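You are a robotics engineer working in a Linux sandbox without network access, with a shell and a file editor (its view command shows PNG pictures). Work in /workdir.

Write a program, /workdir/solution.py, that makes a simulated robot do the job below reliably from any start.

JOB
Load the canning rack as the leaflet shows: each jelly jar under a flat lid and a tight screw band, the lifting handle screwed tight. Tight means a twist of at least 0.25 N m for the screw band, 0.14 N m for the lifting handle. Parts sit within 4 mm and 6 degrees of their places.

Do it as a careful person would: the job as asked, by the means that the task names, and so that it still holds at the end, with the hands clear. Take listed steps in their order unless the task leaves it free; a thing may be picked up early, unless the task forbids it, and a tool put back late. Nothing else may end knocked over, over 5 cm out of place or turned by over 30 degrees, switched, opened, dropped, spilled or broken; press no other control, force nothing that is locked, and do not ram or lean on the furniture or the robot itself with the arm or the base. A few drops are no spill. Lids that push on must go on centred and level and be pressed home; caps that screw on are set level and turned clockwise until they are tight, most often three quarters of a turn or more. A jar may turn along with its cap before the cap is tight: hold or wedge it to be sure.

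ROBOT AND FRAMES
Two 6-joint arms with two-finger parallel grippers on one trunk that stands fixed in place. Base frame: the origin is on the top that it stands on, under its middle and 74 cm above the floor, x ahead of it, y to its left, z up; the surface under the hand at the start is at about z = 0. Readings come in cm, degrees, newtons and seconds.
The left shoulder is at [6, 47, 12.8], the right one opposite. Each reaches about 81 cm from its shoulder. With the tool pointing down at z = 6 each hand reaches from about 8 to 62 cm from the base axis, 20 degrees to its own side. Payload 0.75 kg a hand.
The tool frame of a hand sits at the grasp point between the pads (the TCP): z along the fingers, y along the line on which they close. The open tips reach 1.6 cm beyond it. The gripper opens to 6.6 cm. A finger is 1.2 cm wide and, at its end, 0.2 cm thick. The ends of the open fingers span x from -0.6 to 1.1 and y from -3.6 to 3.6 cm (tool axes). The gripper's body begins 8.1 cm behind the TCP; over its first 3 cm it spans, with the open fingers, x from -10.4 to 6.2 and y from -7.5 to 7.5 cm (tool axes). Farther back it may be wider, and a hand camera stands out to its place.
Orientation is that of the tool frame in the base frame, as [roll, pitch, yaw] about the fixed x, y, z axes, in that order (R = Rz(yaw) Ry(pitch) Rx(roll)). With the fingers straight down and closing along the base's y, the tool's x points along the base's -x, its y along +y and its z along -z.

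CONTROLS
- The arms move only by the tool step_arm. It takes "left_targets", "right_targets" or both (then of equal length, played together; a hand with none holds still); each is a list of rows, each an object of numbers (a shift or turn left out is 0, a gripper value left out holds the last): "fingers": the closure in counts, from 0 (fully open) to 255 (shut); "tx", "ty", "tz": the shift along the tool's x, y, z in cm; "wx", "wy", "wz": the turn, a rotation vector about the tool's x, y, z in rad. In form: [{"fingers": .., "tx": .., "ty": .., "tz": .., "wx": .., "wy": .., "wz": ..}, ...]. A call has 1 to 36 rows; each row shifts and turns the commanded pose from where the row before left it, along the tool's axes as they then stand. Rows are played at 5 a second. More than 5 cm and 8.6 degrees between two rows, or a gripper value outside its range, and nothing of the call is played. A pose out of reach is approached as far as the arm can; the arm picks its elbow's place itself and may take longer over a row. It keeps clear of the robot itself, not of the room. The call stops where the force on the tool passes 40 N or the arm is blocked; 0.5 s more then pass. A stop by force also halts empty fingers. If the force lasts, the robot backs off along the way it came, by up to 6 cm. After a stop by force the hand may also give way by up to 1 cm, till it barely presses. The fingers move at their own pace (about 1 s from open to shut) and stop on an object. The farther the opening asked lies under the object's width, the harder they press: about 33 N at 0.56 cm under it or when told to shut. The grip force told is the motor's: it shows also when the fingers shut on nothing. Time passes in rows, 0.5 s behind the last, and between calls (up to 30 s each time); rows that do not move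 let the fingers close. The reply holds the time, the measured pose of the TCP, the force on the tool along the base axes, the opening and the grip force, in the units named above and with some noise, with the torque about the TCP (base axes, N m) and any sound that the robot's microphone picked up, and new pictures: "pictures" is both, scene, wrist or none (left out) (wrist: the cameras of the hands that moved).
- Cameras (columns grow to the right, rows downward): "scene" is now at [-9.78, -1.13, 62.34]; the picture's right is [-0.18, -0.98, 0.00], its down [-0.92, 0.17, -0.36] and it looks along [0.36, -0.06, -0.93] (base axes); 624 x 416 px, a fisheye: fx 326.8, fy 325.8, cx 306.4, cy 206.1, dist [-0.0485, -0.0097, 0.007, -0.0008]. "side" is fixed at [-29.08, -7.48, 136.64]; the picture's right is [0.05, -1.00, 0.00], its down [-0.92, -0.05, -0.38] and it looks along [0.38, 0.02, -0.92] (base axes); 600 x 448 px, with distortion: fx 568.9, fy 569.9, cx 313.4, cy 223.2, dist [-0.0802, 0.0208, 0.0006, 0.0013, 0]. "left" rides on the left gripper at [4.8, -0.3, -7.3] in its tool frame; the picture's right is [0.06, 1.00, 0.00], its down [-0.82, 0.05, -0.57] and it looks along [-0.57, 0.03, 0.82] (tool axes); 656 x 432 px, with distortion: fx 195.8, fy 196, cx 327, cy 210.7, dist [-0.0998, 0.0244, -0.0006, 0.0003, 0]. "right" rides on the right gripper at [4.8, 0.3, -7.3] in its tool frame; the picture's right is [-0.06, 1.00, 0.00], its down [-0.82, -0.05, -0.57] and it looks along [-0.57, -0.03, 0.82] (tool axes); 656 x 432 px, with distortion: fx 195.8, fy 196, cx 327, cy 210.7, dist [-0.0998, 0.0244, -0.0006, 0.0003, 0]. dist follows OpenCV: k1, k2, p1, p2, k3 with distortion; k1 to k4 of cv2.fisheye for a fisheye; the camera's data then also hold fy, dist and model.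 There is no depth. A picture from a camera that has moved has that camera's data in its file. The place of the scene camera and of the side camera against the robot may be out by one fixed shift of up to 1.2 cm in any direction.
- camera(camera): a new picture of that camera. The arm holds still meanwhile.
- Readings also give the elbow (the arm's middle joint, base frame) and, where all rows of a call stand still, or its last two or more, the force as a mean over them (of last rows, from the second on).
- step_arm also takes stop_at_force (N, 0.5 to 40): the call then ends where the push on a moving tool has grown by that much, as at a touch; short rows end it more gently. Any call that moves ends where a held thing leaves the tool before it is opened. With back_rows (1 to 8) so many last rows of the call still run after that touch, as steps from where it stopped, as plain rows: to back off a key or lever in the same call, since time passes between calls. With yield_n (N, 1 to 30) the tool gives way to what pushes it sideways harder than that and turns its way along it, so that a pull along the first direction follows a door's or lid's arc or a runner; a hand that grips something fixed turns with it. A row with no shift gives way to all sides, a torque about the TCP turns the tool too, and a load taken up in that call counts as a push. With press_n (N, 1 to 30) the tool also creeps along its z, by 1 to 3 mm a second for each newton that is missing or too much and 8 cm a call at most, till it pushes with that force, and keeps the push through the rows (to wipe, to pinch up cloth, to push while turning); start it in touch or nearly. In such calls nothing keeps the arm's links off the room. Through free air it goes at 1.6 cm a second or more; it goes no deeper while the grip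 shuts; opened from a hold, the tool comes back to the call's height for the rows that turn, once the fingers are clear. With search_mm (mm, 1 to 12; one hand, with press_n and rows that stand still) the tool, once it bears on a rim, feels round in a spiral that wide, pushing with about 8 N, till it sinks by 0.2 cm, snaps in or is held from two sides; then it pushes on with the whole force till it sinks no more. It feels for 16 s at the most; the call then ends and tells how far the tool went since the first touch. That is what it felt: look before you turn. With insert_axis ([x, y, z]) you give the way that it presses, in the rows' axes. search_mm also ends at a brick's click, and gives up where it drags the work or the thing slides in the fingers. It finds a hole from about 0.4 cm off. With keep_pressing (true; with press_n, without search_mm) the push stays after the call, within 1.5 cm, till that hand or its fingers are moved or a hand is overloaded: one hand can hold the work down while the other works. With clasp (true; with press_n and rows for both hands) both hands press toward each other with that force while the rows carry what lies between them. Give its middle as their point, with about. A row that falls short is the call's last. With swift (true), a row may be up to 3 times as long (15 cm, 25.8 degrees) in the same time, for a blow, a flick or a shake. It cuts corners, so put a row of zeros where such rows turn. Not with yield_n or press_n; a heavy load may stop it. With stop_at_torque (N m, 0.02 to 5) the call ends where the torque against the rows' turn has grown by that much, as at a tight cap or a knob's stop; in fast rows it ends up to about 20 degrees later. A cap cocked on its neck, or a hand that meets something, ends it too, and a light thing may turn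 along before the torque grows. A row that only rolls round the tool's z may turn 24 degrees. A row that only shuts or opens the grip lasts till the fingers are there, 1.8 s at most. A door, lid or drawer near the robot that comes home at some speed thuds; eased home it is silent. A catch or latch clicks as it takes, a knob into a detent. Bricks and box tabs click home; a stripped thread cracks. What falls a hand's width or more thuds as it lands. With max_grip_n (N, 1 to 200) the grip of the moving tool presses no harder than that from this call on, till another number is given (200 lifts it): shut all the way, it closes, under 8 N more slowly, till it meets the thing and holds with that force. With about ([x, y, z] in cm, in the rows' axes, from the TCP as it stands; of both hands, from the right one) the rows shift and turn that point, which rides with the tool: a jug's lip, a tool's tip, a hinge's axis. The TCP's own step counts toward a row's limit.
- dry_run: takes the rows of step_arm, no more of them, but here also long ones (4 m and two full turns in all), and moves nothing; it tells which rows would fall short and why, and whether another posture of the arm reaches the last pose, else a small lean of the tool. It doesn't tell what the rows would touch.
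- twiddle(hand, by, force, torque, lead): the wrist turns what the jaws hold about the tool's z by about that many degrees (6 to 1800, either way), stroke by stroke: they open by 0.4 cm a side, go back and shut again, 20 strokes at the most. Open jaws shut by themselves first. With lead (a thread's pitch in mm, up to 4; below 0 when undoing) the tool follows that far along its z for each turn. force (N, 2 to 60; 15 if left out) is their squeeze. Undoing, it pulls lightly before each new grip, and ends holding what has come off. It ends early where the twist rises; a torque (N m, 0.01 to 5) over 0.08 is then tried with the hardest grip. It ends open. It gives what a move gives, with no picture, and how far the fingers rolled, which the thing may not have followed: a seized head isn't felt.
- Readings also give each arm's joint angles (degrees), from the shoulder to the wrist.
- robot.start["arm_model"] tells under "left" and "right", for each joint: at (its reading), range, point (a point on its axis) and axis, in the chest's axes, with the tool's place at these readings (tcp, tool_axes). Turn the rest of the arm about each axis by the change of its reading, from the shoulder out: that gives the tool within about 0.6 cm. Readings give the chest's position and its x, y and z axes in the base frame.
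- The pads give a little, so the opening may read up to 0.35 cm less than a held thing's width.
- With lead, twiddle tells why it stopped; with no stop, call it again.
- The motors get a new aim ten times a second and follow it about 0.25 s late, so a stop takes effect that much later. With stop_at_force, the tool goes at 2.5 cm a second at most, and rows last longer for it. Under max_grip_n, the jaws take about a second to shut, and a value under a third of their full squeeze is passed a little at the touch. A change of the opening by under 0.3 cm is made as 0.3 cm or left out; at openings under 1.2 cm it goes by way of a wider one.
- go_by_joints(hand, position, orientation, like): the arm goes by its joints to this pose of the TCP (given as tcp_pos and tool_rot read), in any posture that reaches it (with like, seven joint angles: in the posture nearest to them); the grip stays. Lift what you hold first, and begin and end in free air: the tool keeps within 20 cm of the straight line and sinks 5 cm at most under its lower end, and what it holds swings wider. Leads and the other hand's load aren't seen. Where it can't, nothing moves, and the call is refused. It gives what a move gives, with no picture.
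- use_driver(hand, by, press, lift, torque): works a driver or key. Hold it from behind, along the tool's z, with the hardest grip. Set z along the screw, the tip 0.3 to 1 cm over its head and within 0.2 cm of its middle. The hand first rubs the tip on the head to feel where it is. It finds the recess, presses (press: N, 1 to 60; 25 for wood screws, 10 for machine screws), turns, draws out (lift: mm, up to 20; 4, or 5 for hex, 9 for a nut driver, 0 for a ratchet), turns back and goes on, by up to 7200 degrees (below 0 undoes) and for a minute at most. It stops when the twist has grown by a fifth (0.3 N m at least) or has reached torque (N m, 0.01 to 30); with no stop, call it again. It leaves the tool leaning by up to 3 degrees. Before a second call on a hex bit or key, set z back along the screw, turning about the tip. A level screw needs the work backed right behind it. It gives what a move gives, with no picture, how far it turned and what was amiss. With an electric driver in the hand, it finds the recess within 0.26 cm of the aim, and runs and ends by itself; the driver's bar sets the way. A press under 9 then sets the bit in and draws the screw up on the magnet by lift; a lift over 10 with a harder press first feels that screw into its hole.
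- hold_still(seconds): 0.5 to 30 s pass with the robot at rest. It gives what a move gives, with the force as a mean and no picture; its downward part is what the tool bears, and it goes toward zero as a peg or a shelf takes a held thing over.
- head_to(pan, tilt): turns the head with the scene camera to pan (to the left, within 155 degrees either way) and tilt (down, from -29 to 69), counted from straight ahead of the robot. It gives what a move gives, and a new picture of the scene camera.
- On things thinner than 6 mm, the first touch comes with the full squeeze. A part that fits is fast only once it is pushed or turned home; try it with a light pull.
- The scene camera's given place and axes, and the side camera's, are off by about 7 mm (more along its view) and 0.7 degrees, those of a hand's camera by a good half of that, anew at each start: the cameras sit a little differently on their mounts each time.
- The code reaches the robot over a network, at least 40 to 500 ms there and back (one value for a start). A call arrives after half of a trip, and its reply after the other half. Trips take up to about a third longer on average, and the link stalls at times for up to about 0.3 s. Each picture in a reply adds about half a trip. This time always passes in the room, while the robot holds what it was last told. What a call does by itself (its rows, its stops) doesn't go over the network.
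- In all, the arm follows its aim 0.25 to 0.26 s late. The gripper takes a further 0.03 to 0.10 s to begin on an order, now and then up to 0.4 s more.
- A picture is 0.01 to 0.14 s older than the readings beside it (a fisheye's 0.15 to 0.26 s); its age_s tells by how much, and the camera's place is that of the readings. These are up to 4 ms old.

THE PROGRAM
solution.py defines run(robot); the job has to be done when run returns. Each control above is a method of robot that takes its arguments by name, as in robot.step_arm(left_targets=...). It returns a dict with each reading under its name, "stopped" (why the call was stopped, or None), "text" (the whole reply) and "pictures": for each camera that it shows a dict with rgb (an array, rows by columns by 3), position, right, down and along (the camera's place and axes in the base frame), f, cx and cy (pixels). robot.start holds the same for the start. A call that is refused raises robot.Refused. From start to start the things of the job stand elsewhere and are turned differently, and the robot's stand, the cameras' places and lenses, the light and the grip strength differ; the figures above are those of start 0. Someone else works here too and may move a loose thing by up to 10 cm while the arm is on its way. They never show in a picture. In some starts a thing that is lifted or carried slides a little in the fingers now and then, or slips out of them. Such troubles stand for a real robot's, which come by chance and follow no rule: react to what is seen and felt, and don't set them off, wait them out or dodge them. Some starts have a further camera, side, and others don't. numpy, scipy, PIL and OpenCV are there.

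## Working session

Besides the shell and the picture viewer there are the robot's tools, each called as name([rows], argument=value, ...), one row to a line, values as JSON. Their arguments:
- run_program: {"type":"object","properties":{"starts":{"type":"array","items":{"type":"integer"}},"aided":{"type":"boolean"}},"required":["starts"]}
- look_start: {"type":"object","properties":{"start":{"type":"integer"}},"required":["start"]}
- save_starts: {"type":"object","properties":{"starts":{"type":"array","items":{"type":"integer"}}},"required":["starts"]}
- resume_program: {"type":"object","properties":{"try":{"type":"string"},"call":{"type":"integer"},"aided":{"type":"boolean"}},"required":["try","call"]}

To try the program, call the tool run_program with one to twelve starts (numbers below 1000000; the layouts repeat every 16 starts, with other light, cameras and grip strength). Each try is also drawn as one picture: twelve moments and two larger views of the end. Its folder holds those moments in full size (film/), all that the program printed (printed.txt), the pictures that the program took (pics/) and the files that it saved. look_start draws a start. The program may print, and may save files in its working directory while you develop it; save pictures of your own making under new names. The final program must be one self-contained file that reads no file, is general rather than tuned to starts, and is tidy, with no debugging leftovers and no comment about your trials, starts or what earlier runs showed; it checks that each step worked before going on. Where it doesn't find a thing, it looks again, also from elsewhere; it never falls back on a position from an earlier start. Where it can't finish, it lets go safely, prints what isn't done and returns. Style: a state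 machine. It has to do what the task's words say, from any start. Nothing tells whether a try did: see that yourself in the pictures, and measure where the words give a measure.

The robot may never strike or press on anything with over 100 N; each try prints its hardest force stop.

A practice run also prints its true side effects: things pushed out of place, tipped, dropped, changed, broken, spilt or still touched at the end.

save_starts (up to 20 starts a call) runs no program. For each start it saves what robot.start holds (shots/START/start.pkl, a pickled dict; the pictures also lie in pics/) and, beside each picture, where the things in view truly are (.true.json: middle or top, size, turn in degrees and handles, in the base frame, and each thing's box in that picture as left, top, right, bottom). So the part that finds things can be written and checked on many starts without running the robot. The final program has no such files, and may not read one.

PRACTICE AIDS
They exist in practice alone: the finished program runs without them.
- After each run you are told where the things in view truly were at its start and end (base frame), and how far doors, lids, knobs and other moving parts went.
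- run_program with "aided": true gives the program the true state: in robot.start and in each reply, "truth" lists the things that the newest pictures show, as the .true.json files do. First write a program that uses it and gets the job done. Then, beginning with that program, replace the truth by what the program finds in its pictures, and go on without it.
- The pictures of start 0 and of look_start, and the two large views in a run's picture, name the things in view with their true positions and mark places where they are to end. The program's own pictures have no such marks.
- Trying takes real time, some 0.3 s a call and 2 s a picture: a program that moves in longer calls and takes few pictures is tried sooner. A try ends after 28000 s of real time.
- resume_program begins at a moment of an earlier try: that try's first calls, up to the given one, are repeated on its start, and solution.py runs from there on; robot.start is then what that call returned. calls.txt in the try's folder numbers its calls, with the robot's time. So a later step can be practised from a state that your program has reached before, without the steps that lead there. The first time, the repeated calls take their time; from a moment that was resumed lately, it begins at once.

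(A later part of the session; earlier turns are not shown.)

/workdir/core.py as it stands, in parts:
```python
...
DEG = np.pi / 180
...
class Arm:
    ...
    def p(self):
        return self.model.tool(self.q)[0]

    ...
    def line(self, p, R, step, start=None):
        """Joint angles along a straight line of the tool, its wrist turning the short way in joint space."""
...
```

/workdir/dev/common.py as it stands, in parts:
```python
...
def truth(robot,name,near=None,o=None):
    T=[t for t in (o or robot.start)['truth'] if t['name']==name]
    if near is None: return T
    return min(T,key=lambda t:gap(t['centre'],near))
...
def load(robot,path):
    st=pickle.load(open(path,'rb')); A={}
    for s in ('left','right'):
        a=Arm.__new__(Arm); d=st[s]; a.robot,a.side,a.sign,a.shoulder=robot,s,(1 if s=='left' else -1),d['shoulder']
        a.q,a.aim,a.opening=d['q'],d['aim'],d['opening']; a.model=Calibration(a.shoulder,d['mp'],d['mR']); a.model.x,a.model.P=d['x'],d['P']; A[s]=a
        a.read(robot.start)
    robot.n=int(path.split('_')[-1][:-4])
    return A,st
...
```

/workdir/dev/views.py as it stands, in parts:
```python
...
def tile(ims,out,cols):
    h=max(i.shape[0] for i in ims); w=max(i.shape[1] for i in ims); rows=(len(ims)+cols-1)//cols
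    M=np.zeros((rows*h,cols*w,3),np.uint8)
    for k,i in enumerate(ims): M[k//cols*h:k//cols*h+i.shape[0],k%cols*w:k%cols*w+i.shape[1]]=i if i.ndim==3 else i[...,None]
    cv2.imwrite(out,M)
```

```bash
cd /workdir; cat src/d_arm.py; cat dev/log.py dev/common.py dev/views.py
```

```text
# ---------------------------------------------------------------- one arm

class Trouble(Exception):
    """A step did not work out; it may be tried again."""


class Arm:
    """Moves one hand to true poses, making up for the play of its joints."""

    def __init__(self, robot, side):
        start = robot.start
        self.robot, self.side = robot, side
        self.sign = 1 if side == "left" else -1
        self.shoulder = np.array(start["chest position"]) + start["arm_model"][side]["point"][1]
        self.read(start)
        self.aim = self.q.copy()
        view = View(start["pictures"][side])
        p, R = forward(self.q)
        self.model = Calibration(self.shoulder, R.T @ (view.p - self.shoulder - p), R.T @ view.R)

    def read(self, reply):
        R = Rotation.from_euler("xyz", reply[self.side + "_tool_rot"], degrees=True).as_matrix()
        self.q = inverse(reply[self.side + "_tcp_pos"] - self.shoulder, R)
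        self.opening = reply[self.side + "_opening"]
        self.squeeze = reply[self.side + "_gripper_force"]
        self.force = np.array(reply.get(self.side + "_mean force", reply[self.side + "_force"]))
        self.moment = np.array(reply[self.side + "_moment"])

    @property
    def p(self):
        return self.model.tool(self.q)[0]

    @property
    def R(self):
        return self.model.tool(self.q)[1]

    def bearing(self, p):
        return np.arctan2(p[1] - self.shoulder[1], p[0] - self.shoulder[0])

    def reaches(self, p, R):
        q = self.model.joints(p, R)
        return bool(np.all(q > JOINT_LOW) and np.all(q < JOINT_HIGH))

    @staticmethod
    def rows_between(aims):
        rows = []
        for before, after in zip(aims, aims[1:]):
            (p0, R0), (p1, R1) = forward(before), forward(after)
            values = np.r_[R0.T @ (p1 - p0), to_vector(R0.T @ R1)]
            rows.append(dict(zip(("tx", "ty", "tz", "wx", "wy", "wz"), values.tolist())))
        return rows

    def send(self, rows, **options):
        reply = self.robot.step_arm(**{self.side + "_targets": rows}, **options)
        self.read(reply)
        short = any("out of reach" in key for key in reply)
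        if reply["stopped"] or short:
            self.aim = self.q.copy()
            raise Trouble(f"the {self.side} hand was stopped: {reply['stopped'] or 'out of reach'}")
        return reply

    def command(self, aims, rest=0):
        """Plays joint aims, in as many rows as the limits ask for."""
        fine = [self.aim]
        for aim in aims:
            (p0, R0), (p1, R1) = forward(fine[-1]), forward(aim)
            parts = max(np.linalg.norm(p1 - p0) / 4.5, np.linalg.norm(to_vector(R0.T @ R1)) / (8.2 * DEG), 1)
            fine.extend(np.linspace(fine[-1], aim, int(np.ceil(parts)) + 1)[1:])
        rows = self.rows_between(fine) + [{"tz": 0.0}] * rest
        self.aim = fine[-1]
        for first in range(0, len(rows), 36):
            self.send(rows[first:first + 36])

    def follow(self, path, rest=0, free=True):
        """Follows joint angles; each aim leads its joint by the play, in the way that it moves."""
        q, aims = self.q, []
        lead = np.clip(self.aim - q, -1.5 * JOINT_PLAY - 0.1 * DEG, 1.5 * JOINT_PLAY + 0.1 * DEG)
        way, run = np.zeros(6), np.zeros(6)
        for target in path:
            moves = np.abs(target - q) > 0.03 * DEG
            run = np.where(moves & (np.sign(target - q) != way), 0, run) + np.where(moves, np.abs(target - q), 0)
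            way = np.where(moves, np.sign(target - q), way)
            lead = np.where(moves & (lead * way < JOINT_PLAY), way * JOINT_PLAY, lead)
            q = np.where(moves, target, q)
            aims.append(q + lead)
        self.command(aims, rest)
        if free:
            drift = self.q + way * JOINT_PLAY - self.aim
            self.aim = self.aim + np.where(run > 1.0 * DEG, 0.3 * drift, 0)

    def line(self, p, R, step, start=None):
        """Joint angles along a straight line of the tool, its wrist turning the short way in joint space."""
        q0, q1 = self.q if start is None else start, self.model.joints(p, R)
        (p0, R0), roll = self.model.tool(q0), q1[5] - q0[5]
        swing = q1[0] - q0[0]
        rest = to_vector((rot_z(swing) @ R0 @ rot_z(roll)).T @ R)
        turn = max(abs(swing - roll), abs(roll)) + np.linalg.norm(rest)
        count = int(np.ceil(max(np.linalg.norm(p - p0) / step, turn / (7 * DEG), 1)))
        path = []
        for t in np.arange(1, count + 1) / count:
            path.append(self.model.joints(p0 + t * (p - p0),
                                          rot_z(t * swing) @ R0 @ rot_z(t * roll) @ from_vector(t * rest)))
        if np.any(np.array(path) < JOINT_LOW - 4 * DEG) or np.any(np.array(path) > JOINT_HIGH + 4 * DEG):
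            raise Trouble(f"the {self.side} hand cannot reach {np.round(p, 1)}")
        return path

    def move(self, p, R=None, step=3.0, rest=0, free=True):
        self.follow(self.line(p, self.R if R is None else R, step), rest, free)

    def swing(self, p, R, rest=0):
        """Goes to a pose by turning all joints evenly."""
        goal = self.model.joints(p, R)
        self.follow(np.linspace(self.q, goal, int(np.max(np.abs(goal - self.q)) / (5 * DEG)) + 2)[1:], rest)

    def settle(self, p, R, across=0.08, along=0.15, tries=6):
        """Corrects the pose till it is within the given distances, level and upright."""
        for _ in range(tries):
            miss = p - self.p
            if np.hypot(*miss[:2]) < across and abs(miss[2]) < along and \
                    np.linalg.norm(to_vector(R @ self.R.T)) < 0.8 * DEG:
                return
            self.move(p, R, step=1.0, rest=1)

    def set_fingers(self, opening, **options):
        counts = float(np.clip(255 * (1 - opening / FULL_OPENING), 0, 255))
        self.send([{"fingers": counts}, {"fingers": counts}], **options)

    def look(self):
        """A picture of the hand camera in its true pose, the fingers marked as blind."""
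        reply = self.send([{"tz": 0.0}], pictures="wrist")
        picture = reply["pictures"].get(self.side) or self.robot.camera(camera=self.side)["pictures"][self.side]
        view = View(picture)
        self.place(view)
        p, R = self.model.mount()
        for solid in finger_solids(self.opening):
            corners = np.clip(view.pixels((solid - p) @ R), -3000, 3000).astype(np.int32)
            cv2.fillConvexPoly(view.blind, cv2.convexHull(corners), 1.0)
        return view

    def place(self, view):
        view.p, view.R = self.model.camera(self.q)

    def check_rack(self, view):
        """Learns from the holes of the rack in a fresh view; tells whether they were seen."""
        x, y, turn = self.model.x[Calibration.RACK]
        sighting = sight_rack(view, np.array([x, y]), turn)
        good = sighting is not None and self.model.add_rack(self.q, sighting)
        self.place(view)
        return good
import pickle
class Logged:
    def __init__(s,robot):
        s._r=robot; s.start=robot.start; s.Refused=robot.Refused; s._f=open('log.pkl','wb'); s.n=0
        s.note('start',{},robot.start)
    def note(s,*a):
        pickle.dump(a,s._f); s._f.flush()
    def __getattr__(s,n):
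        def f(**k):
            o=getattr(s._r,n)(**k); s.n+=1; s.note(n,k,o); return o
        return f
def readlog(d):
    out=[]
    with open(d+'/log.pkl','rb') as f:
        while True:
            try: out.append(pickle.load(f))
            except EOFError: return out
np.set_printoptions(precision=2,suppress=True,linewidth=200)
def truth(robot,name,near=None,o=None):
    T=[t for t in (o or robot.start)['truth'] if t['name']==name]
    if near is None: return T
    return min(T,key=lambda t:gap(t['centre'],near))
def shot(arm,tag):
    v=arm.look(); arm.robot.note('view',dict(tag=tag,side=arm.side,p=v.p,R=v.R,tool=(arm.p,arm.R),opening=arm.opening,n=arm.robot.n,x=arm.model.x.copy(),q=arm.q),None); return v
def devcal(arm,rack,yaw):
    m=arm.model; m.x[m.RACK]=[rack[0],rack[1],wrap(yaw*DEG,np.pi/2)]; m.P[m.RACK,m.RACK]=np.diag([.03,.03,.3*DEG])**2
    b=arm.bearing(rack); d=gap(rack,arm.shoulder); views=[]
    for r,side,z,h,pt in ((min(d-4,47),0,16,0,15),(min(d-2,50),-3,13,50,15),(min(d-2,50),3,13,-50,15),(min(d-12,40),0,12,0,0)):
        p=at_height(arm.shoulder+rot_z(b)@[r,side,0],z)
        arm.move(p,facing(b+h*DEG,pt*DEG),rest=1)
        v=arm.look(); views.append(View(dict(rgb=v.rgb,f=v.K[0,0],fy=v.K[1,1],cx=v.K[0,2],cy=v.K[1,2],dist=v.dist,position=v.p,right=v.R[:,0],down=v.R[:,1],along=v.R[:,2])))
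        print('rack',arm.check_rack(v))
    print('fingers',m.add_fingers(views,arm.opening))
    print('cal',m.x[:6]/DEG,m.x[6:11],m.x[13:16],m.x[16:19]/DEG,m.x[19:21],m.x[21]/DEG)
def goto(arm,p,R,tag='',**k):
    n=arm.robot.n; p=np.array(p,float); arm.move(p,R,rest=1); e0=arm.p-p; arm.settle(p,R,**k)
    print('goto',tag,'first',e0,'last',arm.p-p,to_vector(arm.R@R.T)/DEG,'calls',arm.robot.n-n)
def lower(arm,p,R,tag='',step=0.5):
    p=np.array(p,float); arm.move(p,R,step=step,rest=2,free=False); print('lower',tag,p,arm.p-p,'F',arm.force)
def save(robot,A,**extra):
    st={s:dict(q=a.q,aim=a.aim,x=a.model.x,P=a.model.P,mp=a.model.mount_p,mR=a.model.mount_R,shoulder=a.shoulder,opening=a.opening) for s,a in A.items()}
    st.update(extra); pickle.dump(st,open('state_%d.pkl'%robot.n,'wb')); print('CHECKPOINT',robot.n)
def load(robot,path):
    st=pickle.load(open(path,'rb')); A={}
    for s in ('left','right'):
        a=Arm.__new__(Arm); d=st[s]; a.robot,a.side,a.sign,a.shoulder=robot,s,(1 if s=='left' else -1),d['shoulder']
        a.q,a.aim,a.opening=d['q'],d['aim'],d['opening']; a.model=Calibration(a.shoulder,d['mp'],d['mR']); a.model.x,a.model.P=d['x'],d['P']; A[s]=a
        a.read(robot.start)
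    robot.n=int(path.split('_')[-1][:-4])
    return A,st
def tell(robot,names=('homemade jelly jar','flat lid','screw band','canning rack'),near=(29,0),within=12):
    o=robot.camera(camera='scene')
    for t in o['truth']:
        if t['name'] in names and gap(t['centre'],near)<within: print('   T',t['name'],t['centre'],t['yaw'],t['tilt'],t['foot_top_z'])
def tell2(arm,tag='',near=(29,0)):
    o=arm.robot.camera(camera='scene')
    print('   ',tag,' | '.join('%s %s y%s t%s'%(t['name'][-4:],t['centre'],t['yaw'],t['tilt']) for t in o['truth'] if gap(t['centre'],near)<10))
def extra(o):
    return {x:o[x] for x in o if x not in ('text','pictures','truth') and not x.startswith(('left_','right_','chest','head','time'))}
import sys; sys.path.insert(0,'/workdir'); sys.path.insert(0,'/workdir/dev')
from core import *
from log import readlog
np.set_printoptions(precision=2,suppress=True,linewidth=200)
def views(d):
    L=readlog(d); out=[]; last={}
    for n,k,o in L:
        if n=='view':
            v=View(last[k['side']]); v.p,v.R=k['p'],k['R']; v.info=k; v.truth=last.get('truth'); out.append(v)
        elif o and o.get('pictures'):
            last.update(o['pictures']); last['truth']=o.get('truth')
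    return out
def sheet(vs,out,cols=3,scale=1.0,crop=None):
    ims=[]
    for i,v in enumerate(vs):
        im=np.clip(getattr(v,'draw',v.rgb),0,255).astype(np.uint8)[...,::-1].copy()
        if crop: im=im[crop[1]:crop[3],crop[0]:crop[2]]
        im=cv2.resize(im,None,fx=scale,fy=scale,interpolation=cv2.INTER_CUBIC if scale>1 else cv2.INTER_AREA)
        cv2.putText(im,'%s %s'%(v.info.get('n'),v.info['tag']),(4,14),0,0.5,(0,255,255),1); ims.append(im)
    tile(ims,out,cols)
def tile(ims,out,cols):
    h=max(i.shape[0] for i in ims); w=max(i.shape[1] for i in ims); rows=(len(ims)+cols-1)//cols
    M=np.zeros((rows*h,cols*w,3),np.uint8)
    for k,i in enumerate(ims): M[k//cols*h:k//cols*h+i.shape[0],k%cols*w:k%cols*w+i.shape[1]]=i if i.ndim==3 else i[...,None]
    cv2.imwrite(out,M)
```

```bash
cd /workdir; cat dev/twohand.py dev/x3.py dev/x4.py dev/an9.py; cat shots/0/pics/000_scene.true.json | head -c 3000
```

```text
import sys,pickle; sys.path.insert(0,'/workdir')
from core import *
np.set_printoptions(precision=1,suppress=True,linewidth=200)
def block(front,rear,step=0.9):
    # each: z,x0,x1,y0,y1
    out=[]
    for t in np.linspace(0,1,int(abs(front[0]-rear[0])/step)+2):
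        z,x0,x1,y0,y1=np.array(front)*(1-t)+np.array(rear)*t
        xs,ys=np.linspace(x0,x1,int((x1-x0)/step)+2),np.linspace(y0,y1,int((y1-y0)/step)+2)
        out+=[(x,y,z) for i,x in enumerate(xs) for j,y in enumerate(ys) if t in (0,1) or i in (0,len(xs)-1) or j in (0,len(ys)-1)]
    return np.array(out)
def hand(opening=6.6):
    f=np.r_[block((1.6,-.3,.85,0,.3),(-4.3,-2.7,2.7,.4,2.8)),block((-4.3,-2.7,2.7,.4,2.8),(-7.4,-2.2,2.2,.4,2.7))]+[0,opening/2,0]
    b=np.r_[block((-7.4,-2.8,2.8,-7.5,7.5),(-10,-2.8,2.8,-7.5,7.5),1.3),block((-7.1,2.8,6.2,-1.4,1.4),(-9.4,2.8,6.2,-1.4,1.4)),
      block((-8.6,-4.2,1.5,-2.4,2.4),(-13.5,-4.2,1.5,-2.4,2.4),1.5),block((-9.8,-11.3,-9,-2.6,2.6),(-13.5,-9,-4,-2.6,2.6),1.2),block((-13.5,-3,3,-3,3),(-23,-3,3,-3,3),2)]
    return np.r_[f,f*[1,-1,1],b]
H=hand(); print(len(H))
def clear(P,cyl):
    d=np.maximum(np.hypot(P[:,None,0]-cyl[:,0],P[:,None,1]-cyl[:,1])-cyl[:,2],P[:,None,2]-cyl[:,3]); return min(d.min(),P[:,2].min())
def pose(c,z,az,e,grip=0.9):
    R=facing(az,e-np.pi/2); return at_height(c,z)-R@[PAD_X,0,grip],R
def ok(sh,p,R):
    q=inverse(p-sh,R); lo=JOINT_LOW.copy(); lo[4]=18*DEG
    return np.all(q>lo) and np.all(q<JOINT_HIGH),q
if __name__=='__main__':
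  for s in range(16):
    T=pickle.load(open(f'/workdir/shots/{s}/truth.pkl','rb')); g=lambda n:[t for t in T if t['name']==n][0]
    rk=g('canning rack'); rc=np.array(rk['centre']); yaw=wrap(rk['yaw']*DEG,np.pi/2)
    cups=[rc+rot_z(yaw)@[a*4.6,b*4.6,0] for a in (-1,1) for b in (-1,1)]
    base=[[-3,0,7,60],[6,47,13,10],[6,-47,13,10]]
    lf=g('leaflet'); a=lf['yaw']*DEG; u=np.array([np.cos(a),np.sin(a)]); n=np.array([-u[1],u[0]])
    base+=[[*(np.array(lf['centre'][:2])+u*t+n*(-9.65+3)),3,26] for t in np.arange(-18,19,3)]
    bd=g('lid board'); a=bd['yaw']*DEG; u=np.array([np.cos(a),np.sin(a)]); base+=[[*(np.array(bd['centre'][:2])+u*t),3.2,1.5] for t in np.arange(-13,14,2)]
    for k,c in enumerate(cups):
        cyl=np.array(base+[[*o[:2],2.85,7.8] for j,o in enumerate(cups) if j!=k]+[[*o[:2],3.4,2.0] for o in cups])
        best=None
        for hs in (1,-1):
            shh,sht=np.array([6,47*hs,12.8]),np.array([6,-47*hs,12.8]); HC=[]; TC=[]
            for az in np.arange(-180,180,10)*DEG:
                for e in np.array([20,25,30,35])*DEG:
                    p,R=pose(c,4.4,az,e); good,q=ok(shh,p,R)
                    if good and ok(shh,p-R[:,2]*5,R)[0]:
                        P=p+H@R.T; cl=clear(P,cyl)
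                        if cl>0.8: HC.append((min(cl,1.5),az,e,P,q))
            if not HC: continue
            b=np.arctan2(c[1]-sht[1],c[0]-sht[0])
            for az in b+np.arange(-40,41,20)*DEG:
                for e in np.array([42,50,60,70,80,90])*DEG:
                    ps=[pose(c,7.1,az+d*DEG,e) for d in (-20,0,20)]
                    if all(ok(sht,*x)[0] for x in ps):
                        P=np.concatenate([p+H@R.T for p,R in ps]); cl=clear(P,cyl)
                        if cl>0.5: TC.append((min(cl,1.5),az-b,e,cKDTree(np.concatenate([p+H[H[:,2]<-1.5]@R.T for p,R in ps]))))
            for h in HC:
                for t in TC:
                    d=t[3].query(h[3][H[:,2]<-1.5],distance_upper_bound=3)[0].min(); sc=min(h[0],t[0],d-0.8)+0.003*t[2]/DEG+0.05*min(d,3)
                    if best is None or sc>best[0]: best=(sc,hs,h[0],t[0],d,h[1]/DEG,h[2]/DEG,t[1]/DEG,t[2]/DEG,h[4]/DEG)
        print(s,k,c[:2],None if best is None else (np.array(best[:-1]),best[-1]),flush=True)
def run(robot):
    robot=Logged(robot)
    A={s:Arm(robot,s) for s in ('left','right')}; L,Rr=A['left'],A['right']
    rack=truth(robot,'canning rack')[0]
    L.move(np.array([30,35,20.]),facing(0))
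    devcal(Rr,np.array(rack['centre']),rack['yaw']); Rr.move(np.array([28,-28,18.]),facing(30*DEG))
    devcal(L,np.array(rack['centre']),rack['yaw'])
    jar=np.array(truth(robot,'homemade jelly jar',(23,17))['centre'])
    R=facing(-20*DEG); off=-R[:,0]*PAD_X
    for h,z in ((-20,14),(-20,10)):
        goto(L,at_height(jar,z)+off,facing(h*DEG),'hover jar'); shot(L,'jar')
    lower(L,at_height(jar,5.3)+off,R); shot(L,'jar low'); L.set_fingers(0); print('grip',L.opening,L.squeeze)
    L.move(at_height(jar,12.5)+off,R,step=1.5); shot(L,'jar held')
    cup=L.model.on_rack([-CUP_OFFSET,-CUP_OFFSET,0]); R=facing(-45*DEG); off=-R[:,0]*PAD_X
    L.move(at_height(cup,12.5)+off,R); goto(L,at_height(cup,9.0)+off,R,'over cup'); v=shot(L,'jar over cup'); print('rack',L.check_rack(v),L.model.x[19:22])
    for z in (7.5,6.6,6.3,6.1,5.9,5.7,5.5):
        lower(L,at_height(cup,z)+off,R)
        if L.force[2]>12: break
    L.set_fingers(6.6); shot(L,'jar placed'); L.move(at_height(cup,11)+off,R,step=1.5); shot(L,'jar in cup')
    L.move(at_height(cup,14),facing(-100*DEG)); shot(L,'jar in cup')
    L.move(np.array([28,28,16.]),facing(0)); tell(robot)
    lid=np.array(truth(robot,'flat lid',(31,-15))['centre'])
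    for h,z in ((90,9),(90,5)):
        R=facing(h*DEG); off=-R[:,0]*PAD_X
        goto(Rr,at_height(lid,z)+off,R,'hover lid'); shot(Rr,'lid')
    lower(Rr,at_height(lid,1.6+1.2)+off,R); shot(Rr,'lid low'); Rr.set_fingers(0,max_grip_n=12); print('grip',Rr.opening,Rr.squeeze); shot(Rr,'lid gripped')
    Rr.move(at_height(lid,11)+off,R,step=1.5); shot(Rr,'lid held')
    cup=Rr.model.on_rack([-CUP_OFFSET,-CUP_OFFSET,0]); R=facing(45*DEG); off=-R[:,0]*PAD_X
    Rr.move(at_height(cup,12.5)+off,R); shot(Rr,'lid high'); goto(Rr,at_height(cup,10.0)+off,R,'over jar'); v=shot(Rr,'lid over jar'); print('rack',Rr.check_rack(v),Rr.model.x[19:22])
    save(robot,A)
    for z in (9.2,8.9,8.7,8.5,8.3,8.1):
        lower(Rr,at_height(cup,z)+off,R)
        if Rr.force[2]>10: break
    shot(Rr,'lid down'); Rr.set_fingers(6.6); shot(Rr,'lid placed'); Rr.move(at_height(cup,12)+off,R,step=1.5); shot(Rr,'lid on jar')
    band=np.array(truth(robot,'screw band',(16,-16))['centre'])
    Rr.move(at_height(band,12),R); tell(robot)
    for h,z in ((10,9),(140,9),(70,9),(70,5)):
        R=facing(h*DEG); off=-R[:,0]*0.1
        goto(Rr,at_height(band,z)+off,R,'hover band'); shot(Rr,'band')
    lower(Rr,at_height(band,1.6+0.4)+off,R); shot(Rr,'band low'); Rr.set_fingers(0,max_grip_n=200); print('grip',Rr.opening,Rr.squeeze); shot(Rr,'band gripped')
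    Rr.move(at_height(band,11)+off,R,step=1.5); shot(Rr,'band held')
    R=facing(Rr.bearing(cup)+160*DEG); off=-R[:,0]*0.1
    Rr.move(at_height(cup,12.5)+off,R); shot(Rr,'band high'); goto(Rr,at_height(cup,10.3)+off,R,'over jar'); v=shot(Rr,'band over jar'); print('rack',Rr.check_rack(v),Rr.model.x[19:22])
    save(robot,A)
def tellh(arm):
    o=arm.robot.camera(camera='scene')
    return ' | '.join('%s %s y%s t%s'%(t['name'][-4:],t['centre'],t['yaw'],t['tilt']) for t in o['truth'] if t['name'] in('canning rack','lifting handle'))
def run(robot):
    robot=Logged(robot); A,st=load(robot,'/workdir/runs/012_start0/state_296.pkl'); L,Rr=A['left'],A['right']; p,R=st['p'],st['R']
    for dz in (0.9,1.3,1.7,2.1,2.5):
        lower(L,p-UP*dz,R); print(tellh(L))
        if L.force[2]>13 or L.p[2]-p[2]+dz>0.35: break
    for stroke in range(3):
        for k in range(7):
            o=robot.step_arm(left_targets=[{'wz':11*DEG}]*4+[{'tz':0}]*2,press_n=5,stop_at_torque=0.3); L.read(o)
            print(k,'p',L.p,'q6 %.1f'%(L.q[5]/DEG),'F',L.force,'M',L.moment,o['stopped'],tellh(L))
            if o['stopped']: print(o['text']); break
        L.aim=L.q.copy(); shot(L,'turned'); save(robot,A)
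        if o['stopped']: break
        L.set_fingers(5); P=L.p; L.move(P+UP*2.5,L.R); goto(L,at_height(p,P[2]+2),R); lower(L,at_height(p,P[2]),R); L.set_fingers(0)
import sys; sys.path.insert(0,'dev')
from views import *
def chain(runs,side):
    """true commanded joints and measured joints per call"""
    out=[]; first=True
    for d in runs:
        L=readlog(d)
        if first:
            st=L[0][2]; sh=np.array(st['chest position'])+st['arm_model'][side]['point'][1]
            rd=lambda o:(np.array(o[side+'_tcp_pos'])-sh,Rotation.from_euler('xyz',o[side+'_tool_rot'],degrees=True).as_matrix())
            p,R=rd(st); first=False; out.append((0,inverse(p,R),inverse(p,R),0,st[side+'_force'])); i=0
        else: i=int(open(d+'/calls.txt').read().split('\n')[-2].split()[0])-sum(1 for n,k,o in L[1:] if o)
        for n,k,o in L[1:]:
            if not o: continue
            i+=1
            if n=='step_arm' and side+'_targets' in k:
                for r in k[side+'_targets']:
                    p=p+R@[r.get(a,0) for a in('tx','ty','tz')]; R=R@from_vector([r.get(a,0) for a in('wx','wy','wz')])
                if 'press_n' in k: p,R=rd(o)
                out.append((i,inverse(p,R),inverse(*rd(o)),len(k[side+'_targets']),o[side+'_force']))
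    return out
if __name__=='__main__':
  for runs,side,lo in ((['runs/007_start0'],'left',12),(['runs/007_start0','runs/010_start0','runs/012_start0'],'left',220)):
    C=chain(runs,side)
    for a,b in zip(C,C[1:]):
        if b[0]>lo: print(b[0],'%2d'%b[3],' | '.join('%6.2f %6.2f %5.2f'%((b[1][j]-a[1][j])/DEG,(b[2][j]-a[2][j])/DEG,(b[1][j]-b[2][j])/DEG) for j in (0,1,2,4)))
{"time_s": 0.0, "things": [{"name": "canning rack", "centre": [28.8, 0.0, 1.7], "size": [20.2, 20.2, 3.4], "yaw": -90.0, "tilt": 0, "foot_top_z": [0.0, 3.4], "box": [225, 109, 317, 189]}, {"name": "homemade jelly jar", "centre": [23.5, 41.8, 3.3], "size": [5.6, 5.6, 6.6], "yaw": 177.0, "tilt": 0, "foot_top_z": [0.0, 6.6], "box": [84, 177, 115, 210]}, {"name": "flat lid", "centre": [31.1, -15.4, 1.7], "size": [5.0, 5.0, 0.5], "yaw": -91.0, "tilt": 0, "foot_top_z": [1.5, 1.9], "box": [326, 116, 349, 135]}, {"name": "homemade jelly jar", "centre": [18.1, 31.9, 3.3], "size": [5.6, 5.6, 6.6], "yaw": 58.0, "tilt": 0, "foot_top_z": [0.0, 6.6], "box": [116, 192, 149, 226]}, {"name": "flat lid", "centre": [30.9, -23.4, 1.7], "size": [5.0, 5.0, 0.5], "yaw": -91.0, "tilt": 0, "foot_top_z": [1.5, 1.9], "box": [361, 113, 383, 132]}, {"name": "homemade jelly jar", "centre": [23.1, 17.6, 3.3], "size": [5.6, 5.6, 6.6], "yaw": -145.0, "tilt": 0, "foot_top_z": [0.0, 6.6], "box": [174, 159, 207, 194]}, {"name": "flat lid", "centre": [30.7, -31.4, 1.7], "size": [5.0, 5.0, 0.5], "yaw": -91.0, "tilt": 0, "foot_top_z": [1.5, 1.9], "box": [393, 110, 414, 130]}, {"name": "homemade jelly jar", "centre": [35.4, 18.2, 3.3], "size": [5.6, 5.6, 6.6], "yaw": 0.0, "tilt": 0, "foot_top_z": [0.0, 6.6], "box": [173, 111, 205, 147]}, {"name": "flat lid", "centre": [30.5, -39.4, 1.7], "size": [5.0, 5.0, 0.5], "yaw": -91.0, "tilt": 0,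 "foot_top_z": [1.5, 1.9], "box": [423, 109, 443, 128]}, {"name": "screw band", "centre": [40.0, -19.7, 0.7], "size": [5.7, 5.7, 1.5], "yaw": 70.0, "tilt": 0, "foot_top_z": [0.0, 1.5], "box": [334, 86, 359, 107]}, {"name": "screw band", "centre": [0.4, -23.9, 0.7], "size": [5.7, 5.7, 1.5], "yaw": -41.0, "tilt": 0, "foot_top_z": [0.0, 1.5], "box": [395, 236, 425, 267]}, {"name": "screw band", "centre": [16.0, -16.5, 0.7], "size": [5.7, 5.7, 1.5], "yaw": -64.0, "tilt": 0, "foot_top_z": [0.0, 1.5], "box": [344, 173, 373, 200]}, {"name": "screw band", "centre": [20.3, -47.8, 0.7], "size": [5.7, 5.7, 1.5], "yaw": 54.0, "tilt": 0, "foot_top_z": [0.0, 1.5], "box": [463, 141, 485, 165]}, {"name": "lifting handle", "centre": [12.0, 5.2, 1.5], "size": [3.0, 3.0, 11.3], "yaw": -96.0, "tilt": 90, "foot_top_z": [0.0, 3.0], "box": [225, 210, 285, 229]}, {"name": "lid board", "centre": [30.8, -27.4, 0.7], "size": [30.0, 5.6, 1.4], "yaw": -91.0, "tilt": 0, "foot_top_z": [0.0, 1.5], "box": [322, 108, 446, 145]}, {"name": "leaflet", "centre": [59.4, 3.3, 13.3], "size": [42.0, 19.3, 26.5], "yaw": -84.0, "tilt": 0, "foot_top_z": [0.0, 26.5], "box": [124, -40, 333, 109]}]}
```

View /workdir/start0/pics/000_scene.png

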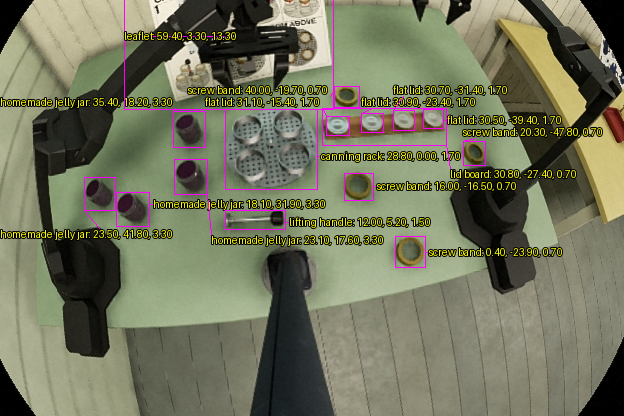

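View /workdir/start0/pics/000_side.png

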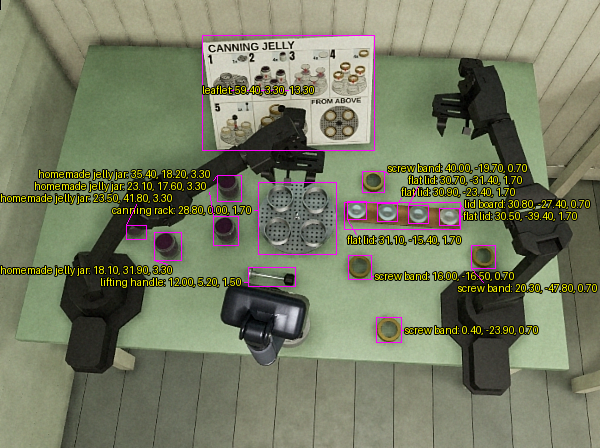

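```bash
cd /workdir; cat > dev/layouts.py <<'E'
import sys,pickle; sys.path.insert(0,'/workdir/dev')
from views import *
ims=[]
for s in range(16):
    T=pickle.load(open(f'/workdir/shots/{s}/truth.pkl','rb'))
    k=3.2; im=np.full((270,450,3),235,np.uint8)
    P=lambda p:(int(225-p[1]*k),int(230-p[0]*k))
    for sh in ((6,47),(6,-47)):
        cv2.circle(im,P(sh),int(9*k),(60,60,60),-1); cv2.circle(im,P(sh),int(55*k),(150,150,150),1)
    cv2.circle(im,P((-3,0)),int(6*k),(60,60,60),-1)
    for t in T:
        c=np.array(t['centre'][:2]); a=t['yaw']*DEG; u=np.array([np.cos(a),np.sin(a)]); n=np.array([-u[1],u[0]])
        nm=t['name']
        if nm=='canning rack':
            cv2.circle(im,P(c),int(10.1*k),(120,120,120),1)
            for i in (-1,1):
                for j in (-1,1): cv2.circle(im,P(c+4.6*(i*u+j*n)),int(3.1*k),(120,120,120),1)
        elif 'jar' in nm: cv2.circle(im,P(c),int(2.8*k),(120,0,120),-1)
        elif nm=='flat lid': cv2.circle(im,P(c),int(2.5*k),(255,0,0),2)
        elif nm=='screw band': cv2.circle(im,P(c),int(2.85*k),(0,170,220),2)
        elif 'handle' in nm: cv2.line(im,P(c-u*5.6),P(c+u*5.6),(0,0,255),2); cv2.circle(im,P(c+u*4.5),5,(0,0,0),-1)
        else:
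            w,h=t['size'][0]/2,t['size'][1]/2
            cv2.polylines(im,[np.array([P(c+u*i*w+n*j*h) for i,j in((-1,-1),(1,-1),(1,1),(-1,1))])],True,(0,120,0),1)
    cv2.putText(im,str(s),(5,20),0,0.7,(0,0,0),2); cv2.rectangle(im,(0,0),(449,269),(0,0,0),1); ims.append(im)
tile(ims,'pics/layouts.png',4)
E
python3 dev/layouts.py; python3 - <<'E'
import pickle
for s in range(16):
    T=pickle.load(open(f'/workdir/shots/{s}/truth.pkl','rb'))
    st=pickle.load(open(f'/workdir/shots/{s}/start.pkl','rb'))
    from collections import Counter
    print(s,dict(Counter(t['name'][-5:] for t in T)),list(st['pictures']),st['left_tcp_pos'],st['right_tcp_pos'],st['head pan, tilt'],st['chest position'], st['pictures']['scene']['position'])
E
```

```text
0 {' rack': 1, 'y jar': 4, 't lid': 4, ' band': 4, 'andle': 1, 'board': 1, 'aflet': 1} ['scene', 'right', 'left', 'side'] [28.99, 0.66, 20.96] [41.2, -36.76, 25.6] [-10.3, 68.8] [-0.0, 0.01, 12.8] [-9.78 -1.13 62.34]
1 {' rack': 1, 'y jar': 4, 't lid': 4, ' band': 4, 'andle': 1, 'board': 1, 'aflet': 1} ['scene', 'right', 'left', 'side'] [37.59, 18.45, 21.14] [32.54, -14.11, 24.8] [-6.6, 68.8] [-0.01, -0.01, 12.8] [-9.72 -0.73 62.34]
2 {' rack': 1, 'y jar': 4, 't lid': 4, ' band': 4, 'andle': 1, 'board': 1, 'aflet': 1} ['scene', 'right', 'left', 'side'] [39.55, 47.09, 20.48] [32.71, -49.75, 31.77] [5.1, 58.8] [0.0, 0.01, 12.79] [-8.18  0.69 63.57]
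3 {' rack': 1, 'y jar': 4, 't lid': 4, ' band': 4, 'andle': 1, 'board': 1, 'aflet': 1} ['scene', 'right', 'left', 'side'] [32.96, 13.02, 23.4] [31.95, -15.37, 21.2] [-4.9, 46.1] [-0.0, -0.01, 12.8] [-6.59 -0.8  65.49]
4 {' rack': 1, 'y jar': 4, 't lid': 4, ' band': 4, 'andle': 1, 'board': 1, 'aflet': 1} ['scene', 'right', 'left', 'side'] [28.99, -0.26, 21.08] [29.5, -38.35, 33.4] [2.1, 55.8] [0.01, -0.0, 12.81] [-7.75  0.29 63.99]
5 {' rack': 1, 'y jar': 4, 't lid': 4, ' band': 4, 'andle': 1, 'aflet': 1, 'board': 1} ['scene', 'right', 'left', 'side'] [34.93, 6.11, 23.65] [39.61, -47.07, 23.58] [12.2, 68.8] [0.02, 0.01, 12.8] [-9.82  1.34 62.34]
6 {' rack': 1, 'y jar': 4, 't lid': 4, ' band': 4, 'andle': 1, 'board': 1, 'aflet': 1} ['scene', 'right', 'left', 'side'] [34.72, 7.27, 21.09] [36.33, -20.79, 21.29] [-1.7, 68.8] [-0.0, -0.01, 12.81] [-9.69 -0.19 62.34]
7 {' rack': 1, 'y jar': 4, 't lid': 4, ' band': 4, 'andle': 1, 'board': 1, 'aflet': 1} ['scene', 'right', 'left', 'side'] [34.78, 6.83, 21.0] [30.27, -18.35, 25.0] [2.3, 58.3] [0.01, 0.01, 12.81] [-8.09  0.32 63.64]
8 {' rack': 1, 'y jar': 4, 't lid': 4, ' band': 4, 'andle': 1, 'board': 1, 'aflet': 1} ['scene', 'right', 'left', 'side'] [34.68, 23.47, 23.49] [34.99, -5.69, 23.59] [7.0, 68.8] [0.0, -0.0, 12.78] [-9.73  0.77 62.34]
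9 {' rack': 1, 'y jar': 4, 't lid': 4, ' band': 4, 'andle': 1, 'board': 1, 'aflet': 1} ['scene', 'right', 'left', 'side'] [29.79, 19.18, 27.78] [27.68, -8.61, 27.35] [30.5, 68.8] [-0.0, 0.01, 12.79] [-10.55   3.21  62.34]
10 {' rack': 1, 'y jar': 4, 't lid': 4, ' band': 4, 'andle': 1, 'board': 1, 'aflet': 1} ['scene', 'right', 'left', 'side'] [33.89, 10.21, 23.35] [35.58, -22.06, 23.43] [-0.6, 54.2] [-0.0, 0.01, 12.81] [-7.52 -0.1  64.23]
11 {' rack': 1, 'y jar': 4, 't lid': 4, ' band': 4, 'andle': 1, 'board': 1, 'aflet': 1} ['scene', 'right', 'left', 'side'] [29.04, -0.24, 20.94] [35.75, -46.83, 25.96] [8.5, 54.0] [-0.02, -0.01, 12.8] [-7.6   1.25 64.25]
12 {' rack': 1, 'y jar': 4, 't lid': 4, ' band': 4, 'andle': 1, 'aflet': 1, 'board': 1} ['scene', 'right', 'left', 'side'] [28.97, -1.13, 20.89] [37.54, -39.86, 29.17] [-26.4, 68.8] [-0.0, -0.01, 12.79] [-10.33  -2.81  62.34]
13 {' rack': 1, 'y jar': 4, 't lid': 4, ' band': 4, 'andle': 1, 'board': 1, 'aflet': 1} ['scene', 'right', 'left', 'side'] [35.38, 2.63, 20.93] [40.65, -37.08, 24.48] [7.2, 65.9] [-0.01, 0.02, 12.78] [-9.27  0.85 62.66]
14 {' rack': 1, 'y jar': 4, 't lid': 4, ' band': 4, 'andle': 1, 'board': 1, 'aflet': 1} ['scene', 'right', 'left', 'side'] [32.91, 13.22, 26.84] [36.49, -20.53, 21.14] [-11.7, 68.2] [-0.0, 0.0, 12.8] [-9.72 -1.3  62.4 ]
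15 {' rack': 1, 'y jar': 4, 't lid': 4, ' band': 4, 'andle': 1, 'aflet': 1, 'board': 1} ['scene', 'right', 'left', 'side'] [35.19, 4.14, 20.96] [30.58, -28.59, 30.82] [-23.5, 50.6] [0.01, 0.0, 12.81] [-7.81 -3.56 64.78]
```

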